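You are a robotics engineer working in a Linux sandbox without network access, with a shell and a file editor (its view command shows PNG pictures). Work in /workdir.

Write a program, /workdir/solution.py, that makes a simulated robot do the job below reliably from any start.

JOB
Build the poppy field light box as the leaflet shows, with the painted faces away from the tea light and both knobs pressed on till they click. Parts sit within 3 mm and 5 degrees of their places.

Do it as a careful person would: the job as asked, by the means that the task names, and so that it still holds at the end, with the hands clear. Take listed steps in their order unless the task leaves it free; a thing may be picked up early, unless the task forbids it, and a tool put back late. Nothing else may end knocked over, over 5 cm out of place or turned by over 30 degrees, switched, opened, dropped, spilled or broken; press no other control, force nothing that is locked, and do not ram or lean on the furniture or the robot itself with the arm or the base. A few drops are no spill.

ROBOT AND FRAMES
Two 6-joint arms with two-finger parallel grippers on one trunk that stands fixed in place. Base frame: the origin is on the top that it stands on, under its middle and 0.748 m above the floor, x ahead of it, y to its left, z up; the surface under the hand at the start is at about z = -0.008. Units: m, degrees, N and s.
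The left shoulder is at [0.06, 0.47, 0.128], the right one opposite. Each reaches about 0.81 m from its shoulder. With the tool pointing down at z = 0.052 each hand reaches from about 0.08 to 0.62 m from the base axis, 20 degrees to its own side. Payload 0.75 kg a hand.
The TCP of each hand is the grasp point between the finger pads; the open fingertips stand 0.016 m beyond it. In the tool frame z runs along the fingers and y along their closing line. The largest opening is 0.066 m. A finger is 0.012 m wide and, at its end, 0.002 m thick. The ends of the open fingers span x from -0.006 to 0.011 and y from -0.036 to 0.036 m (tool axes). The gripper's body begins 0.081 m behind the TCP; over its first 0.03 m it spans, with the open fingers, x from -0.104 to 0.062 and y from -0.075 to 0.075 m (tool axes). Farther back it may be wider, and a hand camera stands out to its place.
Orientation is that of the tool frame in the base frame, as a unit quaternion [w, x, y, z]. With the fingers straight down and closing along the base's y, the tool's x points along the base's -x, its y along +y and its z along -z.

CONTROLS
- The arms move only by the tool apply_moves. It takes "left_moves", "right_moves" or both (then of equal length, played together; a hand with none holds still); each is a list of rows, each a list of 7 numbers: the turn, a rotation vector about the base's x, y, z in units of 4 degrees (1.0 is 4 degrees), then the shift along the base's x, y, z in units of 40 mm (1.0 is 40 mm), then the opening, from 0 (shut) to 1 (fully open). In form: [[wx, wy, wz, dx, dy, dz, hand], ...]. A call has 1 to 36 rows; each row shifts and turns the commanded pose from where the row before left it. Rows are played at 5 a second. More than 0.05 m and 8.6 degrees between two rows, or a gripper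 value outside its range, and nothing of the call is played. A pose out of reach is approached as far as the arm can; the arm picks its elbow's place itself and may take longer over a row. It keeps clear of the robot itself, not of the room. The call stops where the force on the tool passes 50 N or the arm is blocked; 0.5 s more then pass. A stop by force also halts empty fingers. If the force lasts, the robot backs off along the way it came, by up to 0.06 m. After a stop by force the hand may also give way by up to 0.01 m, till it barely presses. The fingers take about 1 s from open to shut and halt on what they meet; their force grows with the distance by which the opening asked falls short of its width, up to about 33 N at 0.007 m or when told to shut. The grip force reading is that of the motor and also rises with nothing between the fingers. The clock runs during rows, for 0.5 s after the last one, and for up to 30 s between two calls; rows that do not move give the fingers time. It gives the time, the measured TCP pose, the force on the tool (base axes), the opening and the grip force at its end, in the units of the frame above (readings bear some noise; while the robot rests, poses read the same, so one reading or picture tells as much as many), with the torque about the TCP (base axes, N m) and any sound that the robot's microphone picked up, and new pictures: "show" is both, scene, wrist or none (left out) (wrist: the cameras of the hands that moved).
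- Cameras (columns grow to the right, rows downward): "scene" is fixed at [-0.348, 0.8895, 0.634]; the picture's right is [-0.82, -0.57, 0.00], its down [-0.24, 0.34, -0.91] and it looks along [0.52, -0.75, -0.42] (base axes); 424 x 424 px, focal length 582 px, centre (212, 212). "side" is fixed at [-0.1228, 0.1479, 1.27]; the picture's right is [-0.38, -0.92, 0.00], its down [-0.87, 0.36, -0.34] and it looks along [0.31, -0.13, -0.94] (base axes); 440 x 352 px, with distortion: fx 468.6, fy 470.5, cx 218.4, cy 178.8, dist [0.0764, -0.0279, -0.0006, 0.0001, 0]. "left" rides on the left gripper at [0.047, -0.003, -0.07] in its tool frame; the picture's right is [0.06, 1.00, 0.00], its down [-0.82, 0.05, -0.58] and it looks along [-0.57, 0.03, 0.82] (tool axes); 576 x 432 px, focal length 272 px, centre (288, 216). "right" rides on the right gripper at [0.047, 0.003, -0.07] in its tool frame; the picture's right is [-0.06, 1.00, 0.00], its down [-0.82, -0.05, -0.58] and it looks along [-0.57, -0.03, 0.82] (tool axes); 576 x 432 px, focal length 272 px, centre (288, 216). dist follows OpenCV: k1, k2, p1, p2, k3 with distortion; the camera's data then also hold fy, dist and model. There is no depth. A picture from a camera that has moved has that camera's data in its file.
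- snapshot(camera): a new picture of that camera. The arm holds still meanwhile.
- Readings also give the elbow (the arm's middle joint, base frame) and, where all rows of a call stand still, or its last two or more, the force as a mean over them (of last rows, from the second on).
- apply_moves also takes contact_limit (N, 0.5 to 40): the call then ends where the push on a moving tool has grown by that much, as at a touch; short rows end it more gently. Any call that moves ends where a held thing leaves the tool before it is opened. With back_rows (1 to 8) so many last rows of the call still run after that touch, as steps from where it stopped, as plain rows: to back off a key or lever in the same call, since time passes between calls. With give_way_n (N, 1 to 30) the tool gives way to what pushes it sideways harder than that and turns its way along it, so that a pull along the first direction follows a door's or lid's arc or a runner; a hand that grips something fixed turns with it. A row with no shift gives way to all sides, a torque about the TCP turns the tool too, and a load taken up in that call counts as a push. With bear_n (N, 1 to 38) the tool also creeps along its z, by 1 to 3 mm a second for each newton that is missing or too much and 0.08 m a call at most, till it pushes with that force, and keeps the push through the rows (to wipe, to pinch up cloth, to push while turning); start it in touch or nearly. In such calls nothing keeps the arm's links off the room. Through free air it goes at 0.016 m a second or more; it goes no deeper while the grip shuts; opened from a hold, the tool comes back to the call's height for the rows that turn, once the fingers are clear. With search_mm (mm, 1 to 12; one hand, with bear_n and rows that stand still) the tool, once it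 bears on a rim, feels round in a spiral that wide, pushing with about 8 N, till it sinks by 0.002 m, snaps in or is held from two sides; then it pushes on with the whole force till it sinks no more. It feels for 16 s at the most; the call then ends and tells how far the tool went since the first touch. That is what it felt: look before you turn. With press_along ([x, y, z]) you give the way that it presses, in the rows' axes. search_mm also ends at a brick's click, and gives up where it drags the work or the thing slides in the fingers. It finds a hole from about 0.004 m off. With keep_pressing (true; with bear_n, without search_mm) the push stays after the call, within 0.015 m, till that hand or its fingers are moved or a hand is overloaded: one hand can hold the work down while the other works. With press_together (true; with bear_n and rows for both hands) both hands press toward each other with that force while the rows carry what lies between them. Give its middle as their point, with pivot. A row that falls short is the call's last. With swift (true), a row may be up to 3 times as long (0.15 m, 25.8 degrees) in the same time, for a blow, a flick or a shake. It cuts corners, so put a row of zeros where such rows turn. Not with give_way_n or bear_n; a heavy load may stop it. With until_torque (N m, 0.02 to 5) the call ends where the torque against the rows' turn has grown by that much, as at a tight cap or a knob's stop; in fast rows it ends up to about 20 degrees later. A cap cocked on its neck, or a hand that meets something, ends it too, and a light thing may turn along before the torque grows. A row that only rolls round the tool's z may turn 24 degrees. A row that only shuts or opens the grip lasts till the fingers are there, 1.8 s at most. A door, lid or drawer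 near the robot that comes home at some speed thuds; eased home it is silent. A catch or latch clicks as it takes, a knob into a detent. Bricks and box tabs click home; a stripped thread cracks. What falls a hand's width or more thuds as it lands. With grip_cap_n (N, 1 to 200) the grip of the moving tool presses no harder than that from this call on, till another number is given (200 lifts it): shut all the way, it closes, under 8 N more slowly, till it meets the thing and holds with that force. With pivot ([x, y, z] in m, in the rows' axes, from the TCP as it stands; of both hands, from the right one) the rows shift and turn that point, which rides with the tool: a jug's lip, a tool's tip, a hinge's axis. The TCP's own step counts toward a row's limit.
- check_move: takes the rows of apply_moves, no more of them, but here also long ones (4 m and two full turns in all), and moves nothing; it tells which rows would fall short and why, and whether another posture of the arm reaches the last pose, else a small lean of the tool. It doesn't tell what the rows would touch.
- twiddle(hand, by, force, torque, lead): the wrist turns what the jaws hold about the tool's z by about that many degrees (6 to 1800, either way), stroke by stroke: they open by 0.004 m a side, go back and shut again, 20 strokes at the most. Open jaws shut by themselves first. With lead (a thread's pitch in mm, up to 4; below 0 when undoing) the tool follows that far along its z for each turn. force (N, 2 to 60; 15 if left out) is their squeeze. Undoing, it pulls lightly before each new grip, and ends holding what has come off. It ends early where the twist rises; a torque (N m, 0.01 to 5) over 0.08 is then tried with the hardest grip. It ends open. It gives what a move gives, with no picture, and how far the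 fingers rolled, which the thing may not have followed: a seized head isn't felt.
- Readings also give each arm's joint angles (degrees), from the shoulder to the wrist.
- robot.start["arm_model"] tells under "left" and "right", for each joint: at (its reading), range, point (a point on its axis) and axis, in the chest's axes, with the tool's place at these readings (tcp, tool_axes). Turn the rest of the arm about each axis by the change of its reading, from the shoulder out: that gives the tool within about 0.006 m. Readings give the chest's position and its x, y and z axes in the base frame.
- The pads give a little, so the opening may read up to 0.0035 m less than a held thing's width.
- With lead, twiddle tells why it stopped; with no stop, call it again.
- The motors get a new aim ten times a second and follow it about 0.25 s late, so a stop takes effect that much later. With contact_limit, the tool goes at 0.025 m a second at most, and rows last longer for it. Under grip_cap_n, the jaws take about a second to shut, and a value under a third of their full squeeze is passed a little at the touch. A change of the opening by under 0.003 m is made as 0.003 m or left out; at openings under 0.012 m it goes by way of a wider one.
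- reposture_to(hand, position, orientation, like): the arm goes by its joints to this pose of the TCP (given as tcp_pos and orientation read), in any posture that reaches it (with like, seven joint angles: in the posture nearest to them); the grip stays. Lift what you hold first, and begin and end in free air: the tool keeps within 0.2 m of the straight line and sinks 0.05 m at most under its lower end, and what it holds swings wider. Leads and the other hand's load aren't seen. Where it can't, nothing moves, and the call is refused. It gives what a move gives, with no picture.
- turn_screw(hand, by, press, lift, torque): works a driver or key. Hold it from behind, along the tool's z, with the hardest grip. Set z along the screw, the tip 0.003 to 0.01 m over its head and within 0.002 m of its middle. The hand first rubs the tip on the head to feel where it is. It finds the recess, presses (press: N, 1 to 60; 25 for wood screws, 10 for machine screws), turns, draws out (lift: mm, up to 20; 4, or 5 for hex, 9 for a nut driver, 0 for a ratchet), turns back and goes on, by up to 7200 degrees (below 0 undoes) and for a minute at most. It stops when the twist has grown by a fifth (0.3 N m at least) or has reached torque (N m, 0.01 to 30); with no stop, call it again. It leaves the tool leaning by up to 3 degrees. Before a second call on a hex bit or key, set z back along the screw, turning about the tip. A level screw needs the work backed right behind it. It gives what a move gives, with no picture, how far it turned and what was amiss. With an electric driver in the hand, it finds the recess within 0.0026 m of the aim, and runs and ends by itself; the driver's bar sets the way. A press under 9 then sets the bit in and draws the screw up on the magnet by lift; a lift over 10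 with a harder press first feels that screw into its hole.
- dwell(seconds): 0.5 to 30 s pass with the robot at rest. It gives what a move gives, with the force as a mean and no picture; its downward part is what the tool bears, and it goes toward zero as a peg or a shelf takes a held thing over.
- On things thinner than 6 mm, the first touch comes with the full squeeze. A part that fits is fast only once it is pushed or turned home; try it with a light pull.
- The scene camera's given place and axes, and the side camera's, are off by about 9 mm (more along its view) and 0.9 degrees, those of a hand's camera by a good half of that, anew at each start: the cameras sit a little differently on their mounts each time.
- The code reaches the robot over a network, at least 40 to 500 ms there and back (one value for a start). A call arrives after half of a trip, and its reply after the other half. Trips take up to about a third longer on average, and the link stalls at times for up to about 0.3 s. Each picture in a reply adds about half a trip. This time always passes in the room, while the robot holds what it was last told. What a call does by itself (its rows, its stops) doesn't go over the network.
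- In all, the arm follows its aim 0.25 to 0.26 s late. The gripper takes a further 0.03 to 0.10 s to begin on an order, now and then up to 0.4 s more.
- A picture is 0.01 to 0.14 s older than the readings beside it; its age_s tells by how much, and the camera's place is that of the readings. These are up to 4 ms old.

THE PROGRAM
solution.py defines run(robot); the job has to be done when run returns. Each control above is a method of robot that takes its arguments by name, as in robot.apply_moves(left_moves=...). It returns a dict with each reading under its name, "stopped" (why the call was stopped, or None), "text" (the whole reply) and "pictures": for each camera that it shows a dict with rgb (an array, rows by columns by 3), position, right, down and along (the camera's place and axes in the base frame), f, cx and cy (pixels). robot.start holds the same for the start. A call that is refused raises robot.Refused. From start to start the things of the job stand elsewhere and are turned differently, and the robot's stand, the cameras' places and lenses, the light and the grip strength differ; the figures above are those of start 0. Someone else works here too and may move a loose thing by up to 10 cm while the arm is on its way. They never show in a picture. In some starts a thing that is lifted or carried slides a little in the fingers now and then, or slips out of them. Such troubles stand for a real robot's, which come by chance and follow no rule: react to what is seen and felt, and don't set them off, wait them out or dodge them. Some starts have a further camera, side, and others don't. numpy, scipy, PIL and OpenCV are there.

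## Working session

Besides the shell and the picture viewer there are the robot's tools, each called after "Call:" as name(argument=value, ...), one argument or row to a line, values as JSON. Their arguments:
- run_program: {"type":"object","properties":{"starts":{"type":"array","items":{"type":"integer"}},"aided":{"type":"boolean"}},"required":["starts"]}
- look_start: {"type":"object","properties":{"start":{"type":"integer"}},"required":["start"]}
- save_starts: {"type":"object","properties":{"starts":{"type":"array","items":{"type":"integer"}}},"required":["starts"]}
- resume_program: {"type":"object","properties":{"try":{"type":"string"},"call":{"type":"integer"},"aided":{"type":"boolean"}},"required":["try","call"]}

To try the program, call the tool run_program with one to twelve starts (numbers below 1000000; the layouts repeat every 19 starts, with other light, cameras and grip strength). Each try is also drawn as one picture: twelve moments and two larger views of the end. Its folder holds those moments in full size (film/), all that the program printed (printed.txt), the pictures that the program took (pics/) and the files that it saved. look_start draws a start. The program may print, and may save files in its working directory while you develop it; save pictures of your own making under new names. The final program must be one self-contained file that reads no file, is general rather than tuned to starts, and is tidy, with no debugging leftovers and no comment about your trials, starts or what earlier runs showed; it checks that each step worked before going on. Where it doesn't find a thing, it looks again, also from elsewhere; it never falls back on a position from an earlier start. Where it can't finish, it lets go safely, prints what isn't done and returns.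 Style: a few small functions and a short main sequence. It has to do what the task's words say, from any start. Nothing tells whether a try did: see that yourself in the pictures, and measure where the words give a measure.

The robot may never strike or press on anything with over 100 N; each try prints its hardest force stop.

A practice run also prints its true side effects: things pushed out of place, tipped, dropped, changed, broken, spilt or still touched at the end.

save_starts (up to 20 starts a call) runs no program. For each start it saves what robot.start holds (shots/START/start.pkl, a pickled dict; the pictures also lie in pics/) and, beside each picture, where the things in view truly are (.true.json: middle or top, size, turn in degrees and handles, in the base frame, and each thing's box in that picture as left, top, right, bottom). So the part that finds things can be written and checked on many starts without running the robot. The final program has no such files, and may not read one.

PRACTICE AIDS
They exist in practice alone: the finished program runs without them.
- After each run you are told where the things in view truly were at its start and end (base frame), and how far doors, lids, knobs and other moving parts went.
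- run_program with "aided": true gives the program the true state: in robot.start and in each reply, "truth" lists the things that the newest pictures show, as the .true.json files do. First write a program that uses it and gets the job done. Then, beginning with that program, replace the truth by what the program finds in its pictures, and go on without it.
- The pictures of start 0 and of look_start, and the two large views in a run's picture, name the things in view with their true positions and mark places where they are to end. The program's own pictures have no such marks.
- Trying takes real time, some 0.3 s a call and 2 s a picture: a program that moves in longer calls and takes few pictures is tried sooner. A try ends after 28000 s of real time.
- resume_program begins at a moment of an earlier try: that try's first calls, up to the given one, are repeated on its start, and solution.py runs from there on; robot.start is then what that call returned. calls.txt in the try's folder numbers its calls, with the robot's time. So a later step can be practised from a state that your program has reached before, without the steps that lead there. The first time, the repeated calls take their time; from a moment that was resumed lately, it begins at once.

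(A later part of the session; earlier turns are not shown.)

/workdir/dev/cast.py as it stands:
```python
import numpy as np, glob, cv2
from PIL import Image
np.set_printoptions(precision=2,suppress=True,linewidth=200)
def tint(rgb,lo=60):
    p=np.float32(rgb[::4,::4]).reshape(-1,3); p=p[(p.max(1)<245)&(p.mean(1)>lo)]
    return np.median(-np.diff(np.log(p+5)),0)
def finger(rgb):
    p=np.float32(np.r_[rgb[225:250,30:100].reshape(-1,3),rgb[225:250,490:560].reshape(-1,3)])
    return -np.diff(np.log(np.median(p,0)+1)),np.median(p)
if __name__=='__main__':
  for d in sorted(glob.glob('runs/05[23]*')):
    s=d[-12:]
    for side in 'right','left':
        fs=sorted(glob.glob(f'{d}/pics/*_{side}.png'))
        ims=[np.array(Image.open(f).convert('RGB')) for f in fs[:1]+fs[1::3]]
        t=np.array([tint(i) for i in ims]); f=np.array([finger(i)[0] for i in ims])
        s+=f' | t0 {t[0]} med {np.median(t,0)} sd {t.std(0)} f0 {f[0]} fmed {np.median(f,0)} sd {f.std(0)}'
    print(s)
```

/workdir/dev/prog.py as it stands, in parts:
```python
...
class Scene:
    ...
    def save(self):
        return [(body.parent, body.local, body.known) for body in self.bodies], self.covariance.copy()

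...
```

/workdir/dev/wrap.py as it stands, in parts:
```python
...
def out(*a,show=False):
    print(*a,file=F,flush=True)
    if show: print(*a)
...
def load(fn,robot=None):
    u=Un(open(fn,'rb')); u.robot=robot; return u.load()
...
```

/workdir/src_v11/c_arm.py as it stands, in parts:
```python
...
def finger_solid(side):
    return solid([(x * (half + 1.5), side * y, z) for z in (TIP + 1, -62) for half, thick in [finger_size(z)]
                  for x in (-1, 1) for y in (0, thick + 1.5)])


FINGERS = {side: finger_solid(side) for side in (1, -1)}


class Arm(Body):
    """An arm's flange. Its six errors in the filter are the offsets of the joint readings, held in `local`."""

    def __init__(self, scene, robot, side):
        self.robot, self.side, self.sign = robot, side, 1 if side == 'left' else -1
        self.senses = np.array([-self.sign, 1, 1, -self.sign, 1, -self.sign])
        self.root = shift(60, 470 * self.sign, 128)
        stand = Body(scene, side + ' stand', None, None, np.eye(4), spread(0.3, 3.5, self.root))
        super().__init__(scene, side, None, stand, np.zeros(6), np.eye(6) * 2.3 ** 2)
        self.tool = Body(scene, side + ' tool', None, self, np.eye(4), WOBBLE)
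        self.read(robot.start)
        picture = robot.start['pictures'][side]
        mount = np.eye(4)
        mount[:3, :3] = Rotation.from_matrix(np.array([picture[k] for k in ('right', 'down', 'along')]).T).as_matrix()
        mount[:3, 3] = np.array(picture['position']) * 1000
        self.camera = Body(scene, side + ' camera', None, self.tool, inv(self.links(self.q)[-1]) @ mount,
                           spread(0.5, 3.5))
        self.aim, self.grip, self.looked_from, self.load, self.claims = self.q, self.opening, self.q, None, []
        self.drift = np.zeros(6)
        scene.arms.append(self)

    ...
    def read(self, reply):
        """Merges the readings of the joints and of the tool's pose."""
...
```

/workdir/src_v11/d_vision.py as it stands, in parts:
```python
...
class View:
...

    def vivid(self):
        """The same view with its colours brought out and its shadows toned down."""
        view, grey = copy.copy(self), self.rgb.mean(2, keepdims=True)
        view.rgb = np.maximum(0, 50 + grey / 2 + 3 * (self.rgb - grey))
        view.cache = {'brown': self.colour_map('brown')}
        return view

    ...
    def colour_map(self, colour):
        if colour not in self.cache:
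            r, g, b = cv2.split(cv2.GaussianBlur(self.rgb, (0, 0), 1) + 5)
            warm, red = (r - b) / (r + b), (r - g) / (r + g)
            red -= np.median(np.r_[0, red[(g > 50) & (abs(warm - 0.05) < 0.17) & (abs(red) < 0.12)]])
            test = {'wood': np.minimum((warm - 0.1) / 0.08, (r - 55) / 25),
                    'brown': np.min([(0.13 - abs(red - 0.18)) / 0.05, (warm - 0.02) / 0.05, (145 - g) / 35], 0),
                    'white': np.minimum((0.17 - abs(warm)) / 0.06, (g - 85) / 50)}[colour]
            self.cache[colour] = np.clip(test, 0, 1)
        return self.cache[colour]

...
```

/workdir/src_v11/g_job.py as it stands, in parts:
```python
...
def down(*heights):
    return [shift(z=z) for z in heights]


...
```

Call:
save_starts(
  starts=[500061,500062,500063,500064,500065,500066,500067,500068,500069,500070,500071,500072,500073,500074,500075,500076,500077,500078,500079,500080],
)

```text
shots/500061: start.pkl, pics/000_scene.true.json, pics/000_right.true.json, pics/000_left.true.json, pics/000_side.true.json
shots/500062: start.pkl, pics/000_scene.true.json, pics/000_right.true.json, pics/000_left.true.json, pics/000_side.true.json
shots/500063: start.pkl, pics/000_scene.true.json, pics/000_right.true.json, pics/000_left.true.json, pics/000_side.true.json
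shots/500064: start.pkl, pics/000_scene.true.json, pics/000_right.true.json, pics/000_left.true.json, pics/000_side.true.json
shots/500065: start.pkl, pics/000_scene.true.json, pics/000_right.true.json, pics/000_left.true.json, pics/000_side.true.json
shots/500066: start.pkl, pics/000_scene.true.json, pics/000_right.true.json, pics/000_left.true.json, pics/000_side.true.json
shots/500067: start.pkl, pics/000_scene.true.json, pics/000_right.true.json, pics/000_left.true.json, pics/000_side.true.json
shots/500068: start.pkl, pics/000_scene.true.json, pics/000_right.true.json, pics/000_left.true.json, pics/000_side.true.json
shots/500069: start.pkl, pics/000_scene.true.json, pics/000_right.true.json, pics/000_left.true.json, pics/000_side.true.json
shots/500070: start.pkl, pics/000_scene.true.json, pics/000_right.true.json, pics/000_left.true.json, pics/000_side.true.json
shots/500071: start.pkl, pics/000_scene.true.json, pics/000_right.true.json, pics/000_left.true.json, pics/000_side.true.json
shots/500072: start.pkl, pics/000_scene.true.json, pics/000_right.true.json, pics/000_left.true.json, pics/000_side.true.json
shots/500073: start.pkl, pics/000_scene.true.json, pics/000_right.true.json, pics/000_left.true.json, pics/000_side.true.json
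shots/500074: start.pkl, pics/000_scene.true.json, pics/000_right.true.json, pics/000_left.true.json, pics/000_side.true.json
shots/500075: start.pkl, pics/000_scene.true.json, pics/000_right.true.json, pics/000_left.true.json, pics/000_side.true.json
shots/500076: start.pkl, pics/000_scene.true.json, pics/000_right.true.json, pics/000_left.true.json, pics/000_side.true.json
shots/500077: start.pkl, pics/000_scene.true.json, pics/000_right.true.json, pics/000_left.true.json, pics/000_side.true.json
shots/500078: start.pkl, pics/000_scene.true.json, pics/000_right.true.json, pics/000_left.true.json, pics/000_side.true.json
shots/500079: start.pkl, pics/000_scene.true.json, pics/000_right.true.json, pics/000_left.true.json, pics/000_side.true.json
shots/500080: start.pkl, pics/000_scene.true.json, pics/000_right.true.json, pics/000_left.true.json, pics/000_side.true.json
```

Call:
save_starts(
  starts=[500081,500082,500083,500084,500085,500086,500087,500088,500089,500090,500091,500092,500093,500094,500095,500096,500097,500098,500099,500100],
)

```text
shots/500081: start.pkl, pics/000_scene.true.json, pics/000_right.true.json, pics/000_left.true.json, pics/000_side.true.json
shots/500082: start.pkl, pics/000_scene.true.json, pics/000_right.true.json, pics/000_left.true.json, pics/000_side.true.json
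shots/500083: start.pkl, pics/000_scene.true.json, pics/000_right.true.json, pics/000_left.true.json, pics/000_side.true.json
shots/500084: start.pkl, pics/000_scene.true.json, pics/000_right.true.json, pics/000_left.true.json, pics/000_side.true.json
shots/500085: start.pkl, pics/000_scene.true.json, pics/000_right.true.json, pics/000_left.true.json, pics/000_side.true.json
shots/500086: start.pkl, pics/000_scene.true.json, pics/000_right.true.json, pics/000_left.true.json, pics/000_side.true.json
shots/500087: start.pkl, pics/000_scene.true.json, pics/000_right.true.json, pics/000_left.true.json, pics/000_side.true.json
shots/500088: start.pkl, pics/000_scene.true.json, pics/000_right.true.json, pics/000_left.true.json, pics/000_side.true.json
shots/500089: start.pkl, pics/000_scene.true.json, pics/000_right.true.json, pics/000_left.true.json, pics/000_side.true.json
shots/500090: start.pkl, pics/000_scene.true.json, pics/000_right.true.json, pics/000_left.true.json, pics/000_side.true.json
shots/500091: start.pkl, pics/000_scene.true.json, pics/000_right.true.json, pics/000_left.true.json, pics/000_side.true.json
shots/500092: start.pkl, pics/000_scene.true.json, pics/000_right.true.json, pics/000_left.true.json, pics/000_side.true.json
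shots/500093: start.pkl, pics/000_scene.true.json, pics/000_right.true.json, pics/000_left.true.json, pics/000_side.true.json
shots/500094: start.pkl, pics/000_scene.true.json, pics/000_right.true.json, pics/000_left.true.json, pics/000_side.true.json
shots/500095: start.pkl, pics/000_scene.true.json, pics/000_right.true.json, pics/000_left.true.json, pics/000_side.true.json
shots/500096: start.pkl, pics/000_scene.true.json, pics/000_right.true.json, pics/000_left.true.json, pics/000_side.true.json
shots/500097: start.pkl, pics/000_scene.true.json, pics/000_right.true.json, pics/000_left.true.json, pics/000_side.true.json
shots/500098: start.pkl, pics/000_scene.true.json, pics/000_right.true.json, pics/000_left.true.json, pics/000_side.true.json
shots/500099: start.pkl, pics/000_scene.true.json, pics/000_right.true.json, pics/000_left.true.json, pics/000_side.true.json
shots/500100: start.pkl, pics/000_scene.true.json, pics/000_right.true.json, pics/000_left.true.json, pics/000_side.true.json
```

Call:
save_starts(
  starts=[500101,500102,500103,500104,500105,500106,500107,500108,500109,500110,500111,500112,500113,500114,500115,500116,500117,500118,500119,500120],
)

```text
shots/500101: start.pkl, pics/000_scene.true.json, pics/000_right.true.json, pics/000_left.true.json, pics/000_side.true.json
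shots/500102: start.pkl, pics/000_scene.true.json, pics/000_right.true.json, pics/000_left.true.json, pics/000_side.true.json
shots/500103: start.pkl, pics/000_scene.true.json, pics/000_right.true.json, pics/000_left.true.json, pics/000_side.true.json
shots/500104: start.pkl, pics/000_scene.true.json, pics/000_right.true.json, pics/000_left.true.json, pics/000_side.true.json
shots/500105: start.pkl, pics/000_scene.true.json, pics/000_right.true.json, pics/000_left.true.json, pics/000_side.true.json
shots/500106: start.pkl, pics/000_scene.true.json, pics/000_right.true.json, pics/000_left.true.json, pics/000_side.true.json
shots/500107: start.pkl, pics/000_scene.true.json, pics/000_right.true.json, pics/000_left.true.json, pics/000_side.true.json
shots/500108: start.pkl, pics/000_scene.true.json, pics/000_right.true.json, pics/000_left.true.json, pics/000_side.true.json
shots/500109: start.pkl, pics/000_scene.true.json, pics/000_right.true.json, pics/000_left.true.json, pics/000_side.true.json
shots/500110: start.pkl, pics/000_scene.true.json, pics/000_right.true.json, pics/000_left.true.json, pics/000_side.true.json
shots/500111: start.pkl, pics/000_scene.true.json, pics/000_right.true.json, pics/000_left.true.json, pics/000_side.true.json
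shots/500112: start.pkl, pics/000_scene.true.json, pics/000_right.true.json, pics/000_left.true.json, pics/000_side.true.json
shots/500113: start.pkl, pics/000_scene.true.json, pics/000_right.true.json, pics/000_left.true.json, pics/000_side.true.json
shots/500114: start.pkl, pics/000_scene.true.json, pics/000_right.true.json, pics/000_left.true.json, pics/000_side.true.json
shots/500115: start.pkl, pics/000_scene.true.json, pics/000_right.true.json, pics/000_left.true.json, pics/000_side.true.json
shots/500116: start.pkl, pics/000_scene.true.json, pics/000_right.true.json, pics/000_left.true.json, pics/000_side.true.json
shots/500117: start.pkl, pics/000_scene.true.json, pics/000_right.true.json, pics/000_left.true.json, pics/000_side.true.json
shots/500118: start.pkl, pics/000_scene.true.json, pics/000_right.true.json, pics/000_left.true.json, pics/000_side.true.json
shots/500119: start.pkl, pics/000_scene.true.json, pics/000_right.true.json, pics/000_left.true.json, pics/000_side.true.json
shots/500120: start.pkl, pics/000_scene.true.json, pics/000_right.true.json, pics/000_left.true.json, pics/000_side.true.json
```

Call:
save_starts(
  starts=[500121,500122,500123,500124,500125,500126,500127,500128,500129,500130,500131,500132,500133,500134,500135,500136,500137,500138,500139,500140],
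)

```text
shots/500121: start.pkl, pics/000_scene.true.json, pics/000_right.true.json, pics/000_left.true.json, pics/000_side.true.json
shots/500122: start.pkl, pics/000_scene.true.json, pics/000_right.true.json, pics/000_left.true.json, pics/000_side.true.json
shots/500123: start.pkl, pics/000_scene.true.json, pics/000_right.true.json, pics/000_left.true.json, pics/000_side.true.json
shots/500124: start.pkl, pics/000_scene.true.json, pics/000_right.true.json, pics/000_left.true.json, pics/000_side.true.json
shots/500125: start.pkl, pics/000_scene.true.json, pics/000_right.true.json, pics/000_left.true.json, pics/000_side.true.json
shots/500126: start.pkl, pics/000_scene.true.json, pics/000_right.true.json, pics/000_left.true.json, pics/000_side.true.json
shots/500127: start.pkl, pics/000_scene.true.json, pics/000_right.true.json, pics/000_left.true.json, pics/000_side.true.json
shots/500128: start.pkl, pics/000_scene.true.json, pics/000_right.true.json, pics/000_left.true.json, pics/000_side.true.json
shots/500129: start.pkl, pics/000_scene.true.json, pics/000_right.true.json, pics/000_left.true.json, pics/000_side.true.json
shots/500130: start.pkl, pics/000_scene.true.json, pics/000_right.true.json, pics/000_left.true.json, pics/000_side.true.json
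shots/500131: start.pkl, pics/000_scene.true.json, pics/000_right.true.json, pics/000_left.true.json, pics/000_side.true.json
shots/500132: start.pkl, pics/000_scene.true.json, pics/000_right.true.json, pics/000_left.true.json, pics/000_side.true.json
shots/500133: start.pkl, pics/000_scene.true.json, pics/000_right.true.json, pics/000_left.true.json, pics/000_side.true.json
shots/500134: start.pkl, pics/000_scene.true.json, pics/000_right.true.json, pics/000_left.true.json, pics/000_side.true.json
shots/500135: start.pkl, pics/000_scene.true.json, pics/000_right.true.json, pics/000_left.true.json, pics/000_side.true.json
shots/500136: start.pkl, pics/000_scene.true.json, pics/000_right.true.json, pics/000_left.true.json, pics/000_side.true.json
shots/500137: start.pkl, pics/000_scene.true.json, pics/000_right.true.json, pics/000_left.true.json, pics/000_side.true.json
shots/500138: start.pkl, pics/000_scene.true.json, pics/000_right.true.json, pics/000_left.true.json, pics/000_side.true.json
shots/500139: start.pkl, pics/000_scene.true.json, pics/000_right.true.json, pics/000_left.true.json, pics/000_side.true.json
shots/500140: start.pkl, pics/000_scene.true.json, pics/000_right.true.json, pics/000_left.true.json, pics/000_side.true.json
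```

```bash
cd /workdir; cat > dev/cast2.py <<'E'
from cast import *
from PIL import ImageDraw
rows=[]
for f in sorted(glob.glob('shots/*/pics/000_[lr]*.png')):
    im=np.array(Image.open(f).convert('RGB'))
    g=cv2.cvtColor(im,cv2.COLOR_RGB2GRAY).astype(np.float32)
    noise=np.median(abs(g-cv2.blur(g,(3,3)))[g>60])
    sharp=np.percentile(abs(cv2.Laplacian(cv2.GaussianBlur(g,(0,0),.5),-1)),99.5)/np.percentile(abs(cv2.Laplacian(cv2.GaussianBlur(g,(0,0),2),-1)),99.5)
    rows.append((f,*tint(im,25),np.percentile(g,85),(im.max(2)>250).mean(),noise,sharp))
A=np.array([r[1:] for r in rows]); print(len(A)); print(np.percentile(A,[0,1,5,25,50,75,95,99,100],axis=0))
name=lambda i:rows[i][0].split('/')[1]+rows[i][0].split('_')[-1][0]
d=np.linalg.norm(A[:,:2]-np.median(A[:,:2],0),axis=1)
sel=list(np.argsort(-d)[:15])+list(np.argsort(A[:,2])[:5])+list(np.argsort(-A[:,3])[:5])+list(np.argsort(-A[:,4])[:2])+list(np.argsort(A[:,5])[:3])
W=Image.new('RGB',(1600,1440))
for k,i in enumerate(sel):
    print(name(i),A[i]); im=Image.open(rows[i][0]); im.thumbnail((320,240)); ImageDraw.Draw(im).text((2,228),name(i),fill='red'); W.paste(im,((k%5)*320,(k//5)*240))
W.save('dev/m.png')
E
PYTHONPATH=dev python3 dev/cast2.py
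```

```text
Traceback (most recent call last):
  File "/workdir/dev/cast2.py", line 1, in <module>
    from cast import *
  File "/workdir/dev/cast.py", line 1, in <module>
    import numpy as np, glob, cv2
ModuleNotFoundError: No module named 'cv2'
```

View /workdir/dev/m.png

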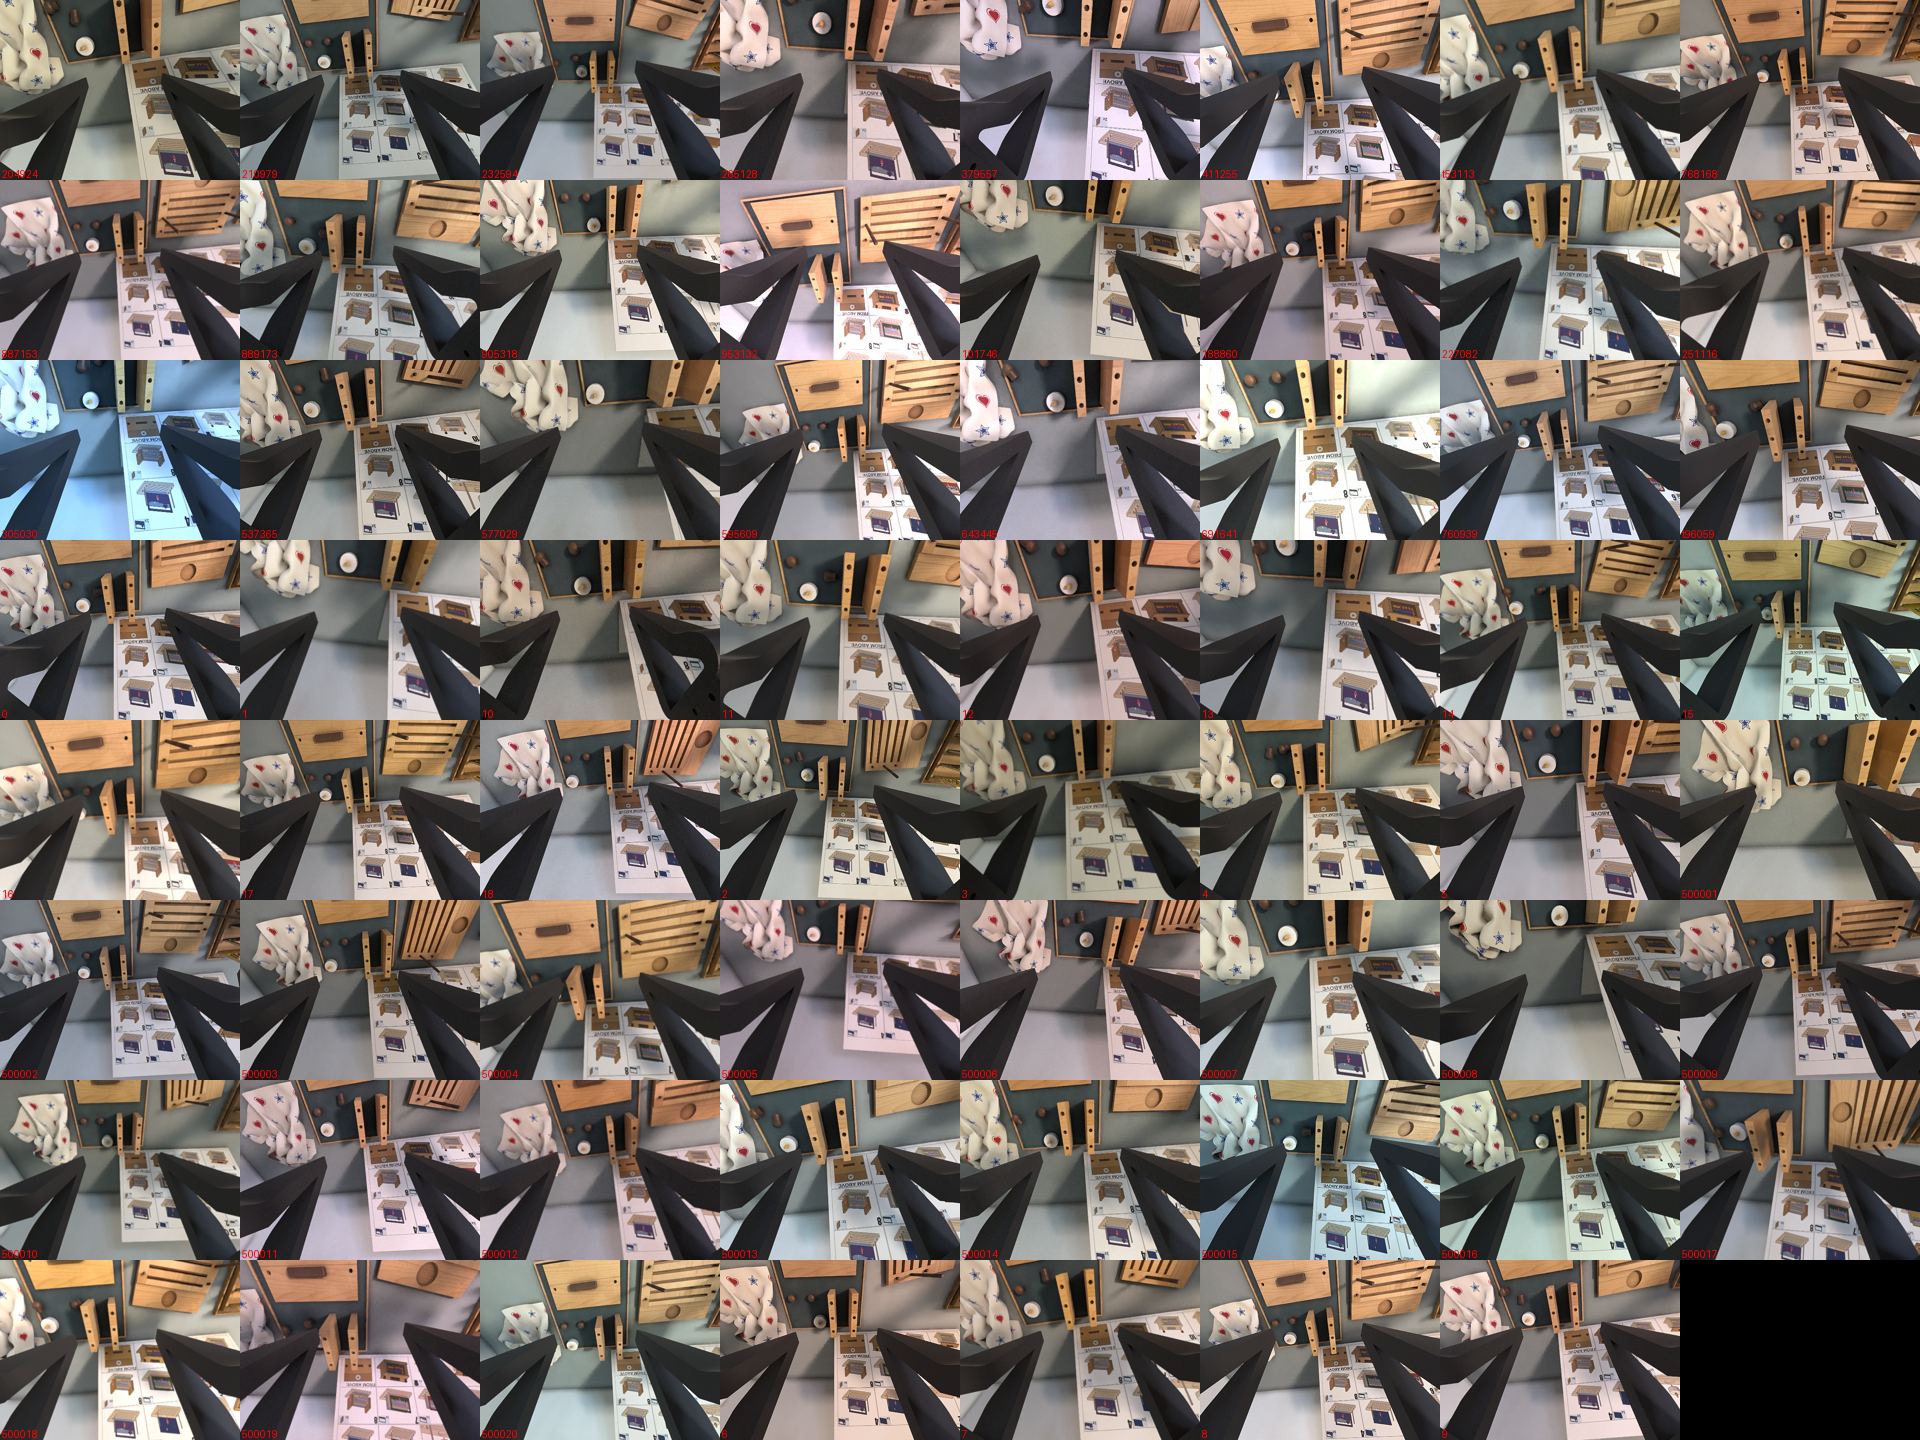

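```bash
cd /workdir; python3 dev/cast2.py
```

```text
318
[[ -0.29  -0.24 142.     0.     0.56   3.54]
 [ -0.09  -0.06 151.     0.     0.67   3.64]
 [ -0.05  -0.04 159.     0.     0.67   4.1 ]
 [  0.02   0.   174.     0.     0.89   6.09]
 [  0.05   0.03 184.     0.     1.11   8.07]
 [  0.08   0.07 197.     0.01   1.44  10.78]
 [  0.12   0.12 214.     0.1    1.89  15.08]
 [  0.16   0.14 228.66   0.16   2.2   16.72]
 [  0.22   0.21 255.     0.42   2.56  17.28]]
305030r [ -0.29  -0.24 219.     0.26   0.56   9.07]
500081l [  0.22   0.13 164.     0.     1.67  15.98]
500015r [ -0.14  -0.04 196.     0.01   0.89  13.69]
500085l [  0.05   0.21 172.     0.     1.56   4.21]
500037l [  0.2    0.03 199.     0.06   1.67   4.37]
15r [ -0.1    0.06 186.     0.01   1.11  11.09]
500042l [  0.09   0.17 208.     0.04   1.22   4.17]
500082r [ -0.09   0.05 175.     0.     1.22   7.4 ]
500074r [  0.13   0.15 164.     0.     0.89   4.83]
16l [  0.16   0.1  182.     0.     1.44   7.13]
500060r [ -0.08   0.03 211.     0.06   1.11   9.02]
500139l [  0.15   0.11 220.     0.14   1.89  10.35]
500125r [  0.16  -0.02 176.     0.02   1.56  16.61]
500117r [ -0.08   0.04 191.     0.     0.67   7.73]
500068r [ -0.07   0.   190.     0.     1.33  12.22]
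500024r [  0.08  -0.06 142.     0.     1.56  11.34]
500090r [  0.02  -0.03 146.     0.     0.56   5.45]
500015l [  0.09   0.   150.     0.     1.33  10.08]
500027r [  0.08   0.05 151.     0.     1.11   5.74]
500046l [  0.12  -0.05 151.     0.     1.11   5.58]
500114r [  0.05  -0.02 255.     0.42   0.89   8.47]
305030r [ -0.29  -0.24 219.     0.26   0.56   9.07]
500096l [  0.14   0.02 230.     0.17   1.89   6.89]
500032r [  0.     0.05 218.     0.16   1.22   8.11]
500105l [  0.05   0.11 234.     0.14   0.78   9.97]
500012l [ -0.02   0.1  200.     0.     2.56  12.6 ]
500082l [  0.     0.11 175.     0.     2.33  15.05]
500064r [  0.08   0.04 167.     0.     1.22   3.54]
10l [  0.07   0.13 210.     0.05   1.22   3.6 ]
500090l [  0.05   0.   173.     0.     0.67   3.6 ]
```

View /workdir/dev/m.png

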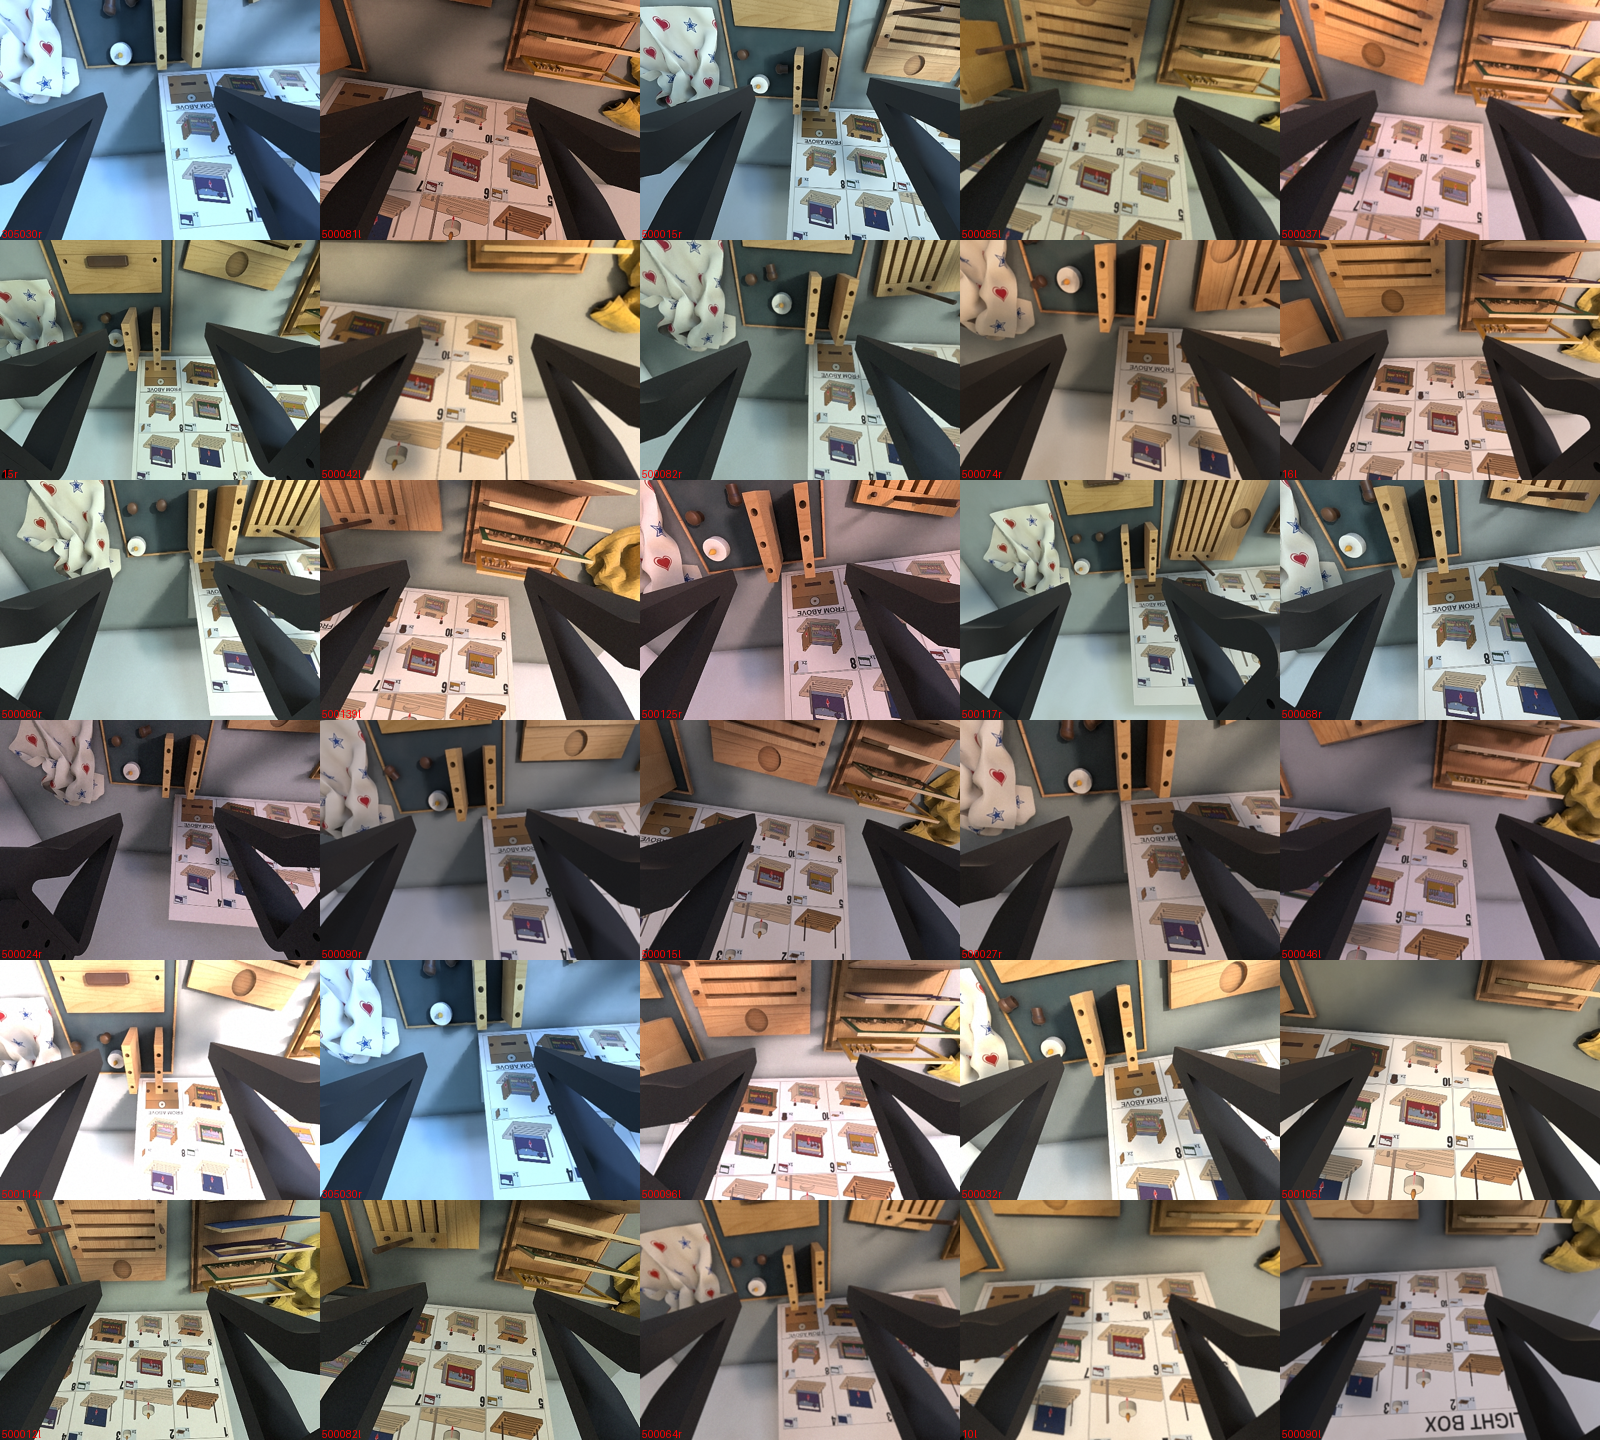

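```bash
cd /workdir; grep -n "View(\|\.rgb" src/*.py | cut -c1-170; python3 -c "
import json; t=json.load(open('shots/500015/pics/000_right.true.json')); print(type(t)); print([x for x in (t if isinstance(t,list) else t['things']) if 'knob' in x['name']][0])"
cat > dev/cast3.py <<'E'
from cast import *
import json
def gains(rgb):
    logs=np.log(rgb[(rgb.max(2)<245)&(rgb.mean(2)>25)]+5.)
    return np.float32(np.exp((0.045,-0.005,-0.04)-np.median(logs-logs.mean(1,keepdims=True),0)))
def maps(rgb,fix):
    r,g,b=cv2.split(cv2.GaussianBlur(rgb,(0,0),1)+5); warm,red=(r-b)/(r+b),(r-g)/(r+g)
    if fix: red=red-np.median(np.r_[0,red[(g>50)&(abs(warm-.05)<.17)&(abs(red)<.12)]])
    return np.dstack([warm,red,g])
S={}
for f in sorted(glob.glob('shots/*/pics/000_[lr]*.png')):
    im=np.float32(Image.open(f).convert('RGB')); k=gains(im); bal=np.minimum(im*k,255*k.min())
    M={'old':maps(im,1),'bal':maps(bal,0),'both':maps(bal,1)}
    t=json.load(open(f[:-3]+'true.json'))
    for x in (t if isinstance(t,list) else t['things']):
        n=x['name'].split()[-1]
        if n not in('knob','roof','light'): continue
        l,tp,r,b=x['box']; cx,cy=int((l+r)/2),int((tp+b)/2); w=int((r-l)*(.12 if n=='knob' else .3)); h=int((b-tp)*(.12 if n=='knob' else .3))
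        if n!='roof' and (tp<2 or b>165) or min(w,h)<1: continue
        for m in M: S.setdefault((n,m),[]).append(np.median(M[m][cy-h:cy+h+1,cx-w:cx+w+1].reshape(-1,3),0))
        if '305030' in f or '500114' in f: print(f[6:12],n,[S[n,m][-1] for m in M])
for k,v in S.items(): print(k,len(v),'warm',np.percentile(np.array(v)[:,0],[0,3,16,50,84,97,100]),'red',np.percentile(np.array(v)[:,1],[0,3,16,50,84,97,100]),'g',np.percentile(np.array(v)[:,2],[0,3,50,97,100]).round())
E
python3 dev/cast3.py
```

```text
src/d_vision.py:14:        self.rgb = np.float32(picture['rgb'])
src/d_vision.py:15:        self.size = np.array(self.rgb.shape[1::-1])
src/d_vision.py:20:        view, grey = copy.copy(self), self.rgb.mean(2, keepdims=True)
src/d_vision.py:21:        view.rgb = np.maximum(0, 50 + grey / 2 + 3 * (self.rgb - grey))
src/d_vision.py:31:            soft = cv2.GaussianBlur(np.sqrt(self.rgb + 8) * 20, (0, 0), 0.8)
src/d_vision.py:45:            r, g, b = cv2.split(cv2.GaussianBlur(self.rgb, (0, 0), 1) + 5)
src/d_vision.py:98:        strips = cv2.remap(self.rgb, places.reshape(len(pixels), -1, 2), None, cv2.INTER_CUBIC,
src/d_vision.py:126:    return View(arm, reply['pictures'][arm.side])
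src/e_motion.py:160:    blank, here, merits = View(arm, arm.robot.start['pictures'][arm.side]), (arm.q, arm.opening), []
src/f_survey.py:158:            colours += list(view.rgb[y, x])
<class 'dict'>
{'name': 'dark wooden knob', 'centre': [0.346, -0.239, 0.01], 'size': [0.02, 0.02, 0.025], 'yaw': 85.0, 'tilt': 83, 'foot_top_z': [-0.001, 0.021], 'box': [244, 115, 266, 133]}Traceback (most recent call last):
  File "/workdir/dev/cast3.py", line 18, in <module>
    l,tp,r,b=x['box']; cx,cy=int((l+r)/2),int((tp+b)/2); w=int((r-l)*(.12 if n=='knob' else .3)); h=int((b-tp)*(.12 if n=='knob' else .3))
             ~^^^^^^^
KeyError: 'box'
```

```bash
cd /workdir; sed -i "s/if n not in('knob','roof','light'): continue/if n not in('knob','roof','light') or 'box' not in x: continue/" dev/cast3.py; python3 dev/cast3.py 2>&1 | tail -20; sed -n 140,171p src/e_motion.py
```

```text
305030 light [array([ -0.15,  -0.03, 222.09], dtype=float32), array([  0.01,   0.  , 194.72], dtype=float32), array([  0.01,  -0.  , 194.72], dtype=float32)]
500114 roof [array([  0.3 ,   0.13, 113.75], dtype=float32), array([  0.31,   0.15, 113.17], dtype=float32), array([  0.31,   0.13, 113.17], dtype=float32)]
500114 roof [array([  0.2 ,   0.04, 234.69], dtype=float32), array([  0.2 ,   0.03, 238.21], dtype=float32), array([  0.2 ,   0.02, 238.21], dtype=float32)]
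500114 knob [array([  0.21,   0.13, 134.31], dtype=float32), array([  0.24,   0.14, 136.36], dtype=float32), array([  0.24,   0.13, 136.36], dtype=float32)]
('roof', 'old') 138 warm [0.2  0.24 0.28 0.31 0.37 0.4  0.44] red [0.04 0.1  0.12 0.13 0.14 0.16 0.17] g [ 52.  75. 137. 186. 235.]
('roof', 'bal') 138 warm [0.2  0.26 0.29 0.32 0.37 0.39 0.42] red [0.03 0.12 0.14 0.15 0.16 0.18 0.19] g [ 51.  74. 136. 183. 238.]
('roof', 'both') 138 warm [0.2  0.26 0.29 0.32 0.37 0.39 0.42] red [0.02 0.1  0.12 0.13 0.14 0.16 0.17] g [ 51.  74. 136. 183. 238.]
('knob', 'old') 252 warm [0.02 0.12 0.18 0.22 0.27 0.31 0.38] red [0.06 0.09 0.11 0.13 0.15 0.17 0.2 ] g [ 32.  42.  77. 102. 134.]
('knob', 'bal') 252 warm [0.13 0.15 0.19 0.24 0.27 0.3  0.35] red [0.1  0.11 0.13 0.15 0.17 0.19 0.21] g [ 33.  41.  77. 102. 136.]
('knob', 'both') 252 warm [0.13 0.15 0.19 0.24 0.27 0.3  0.35] red [0.08 0.09 0.11 0.13 0.15 0.17 0.19] g [ 33.  41.  77. 102. 136.]
('light', 'old') 95 warm [-0.15  0.01  0.04  0.08  0.11  0.13  0.32] red [-0.03  0.01  0.02  0.03  0.03  0.04  0.1 ] g [ 98. 106. 189. 229. 241.]
('light', 'bal') 95 warm [0.01 0.06 0.08 0.09 0.1  0.1  0.3 ] red [0.   0.03 0.04 0.05 0.05 0.06 0.12] g [ 99. 106. 188. 226. 234.]
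('light', 'both') 95 warm [0.01 0.06 0.08 0.09 0.1  0.1  0.3 ] red [-0.    0.01  0.02  0.03  0.03  0.04  0.1 ] g [ 99. 106. 188. 226. 234.]
            arm.anchor(REST)


def viewpoints(arm, target, distances, elevations):
    """Free postures, drawn at random, in which the arm's camera faces the target."""
    bearing, elevation, away, high, flip = RNG.uniform((0, elevations[0], distances[0], -3, 0),
                                                       (360, elevations[1], distances[1], 22, 1.3), (900, 5)).T
    cameras = shift(*target) @ turn(Z, bearing) @ turn(Y, 90 + elevation) @ turn(Z, np.where(flip < 1, 90, -90))
    cameras[:, :3, 3] -= cameras[:, :3, 2] * away[:, None]
    options = arm.solve(cameras @ turn(X, -high) @ inv(arm.camera.local))
    options = options[strain(options) < 1.2][:400]
    return list(options[clearance(arm, options, 66) > 15]) if len(options) else []


def look(arm, target, merit, distances=(190, 300), elevations=(15, 85), shoot=True):
    """Takes a picture of the target from the place, among many tried, that has the highest merit."""
    options = []
    for wider in range(8):
        if len(options) < 25:
            options += viewpoints(arm, target, np.add(distances, (0, 25 * wider)), np.add(elevations, (0, 4 * wider)))
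    blank, here, merits = View(arm, arm.robot.start['pictures'][arm.side]), (arm.q, arm.opening), []
    for arm.q in options[:40]:
        arm.opening = 66
        merits.append(merit(blank) - norm(arm.q - here[0]) / 400)
    arm.q, arm.opening = here
    for best in np.argsort(merits)[::-1][:4]:
        try:
            travel(arm, options[best], 66)
            return snap(arm) if shoot else None
        except Trouble:
            continue
    raise Trouble(f'no place for the {arm.side} camera')
```

```bash
cd /workdir; python3 - <<'E'
def sub(f,a,b):
    s=open(f).read(); assert s.count(a)==1,(f,a,s.count(a)); open(f,'w').write(s.replace(a,b))
sub('src/c_arm.py','''FINGERS = {side: finger_solid(side) for side in (1, -1)}
''','''FINGERS = {side: finger_solid(side) for side in (1, -1)}


def white_balance(rgb):
    """The gains that take a camera's colour cast out. Most of what it sees is a slightly warm grey."""
    logs = np.log(np.float32(rgb[(rgb.max(2) < 245) & (rgb.mean(2) > 25)]) + 5)
    return np.float32(np.exp((0.045, -0.005, -0.04) - np.median(logs - logs.mean(1, keepdims=True), 0)))
''')
sub('src/c_arm.py','''        self.drift = np.zeros(6)
        scene.arms.append(self)''','''        self.drift, self.gains = np.zeros(6), white_balance(picture['rgb'])
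        scene.arms.append(self)''')
sub('src/d_vision.py','''    def vivid(self):
        """The same view with its colours brought out and its shadows toned down."""
        view, grey = copy.copy(self), self.rgb.mean(2, keepdims=True)
        view.rgb = np.maximum(0, 50 + grey / 2 + 3 * (self.rgb - grey))
''','''    def balanced(self):
        """The picture without its colour cast; what is overexposed stays white."""
        return np.minimum(self.rgb * self.arm.gains, 255 * self.arm.gains.min())

    def vivid(self):
        """The same view with its colours brought out and its shadows toned down."""
        view, grey = copy.copy(self), self.balanced().mean(2, keepdims=True)
        view.rgb = np.maximum(0, 50 + grey / 2 + 3 * (self.balanced() - grey))
''')
sub('src/d_vision.py','cv2.GaussianBlur(self.rgb, (0, 0), 1) + 5','cv2.GaussianBlur(self.balanced(), (0, 0), 1) + 5')
sub('src/d_vision.py','''            red -= np.median(np.r_[0, red[(g > 50) & (abs(warm - 0.05) < 0.17) & (abs(red) < 0.12)]])
''','')
sub('src/d_vision.py','abs(red - 0.18)','abs(red - 0.2)')
sub('src/f_survey.py','list(view.rgb[y, x])','list(view.balanced()[y, x])')
E
grep -n "rgb\|paint_costs\|PAINTS" src/h_handle.py src/g_job.py; bash dev/build.sh; cp dev/sol_wrap.py solution.py; python3 -c "
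import pickle,sys; sys.path.insert(0,'dev'); import prog
s=pickle.load(open('shots/305030/start.pkl','rb')); r=s['pictures']['right']['rgb']; print(type(r),r.dtype,prog.white_balance(r))"; df -h /workdir | tail -1
```

```text
<class 'numpy.ndarray'> uint8 [1.37461    0.976376   0.74409497]
/dev/vda        252G  3.5G   78G   5% /
```

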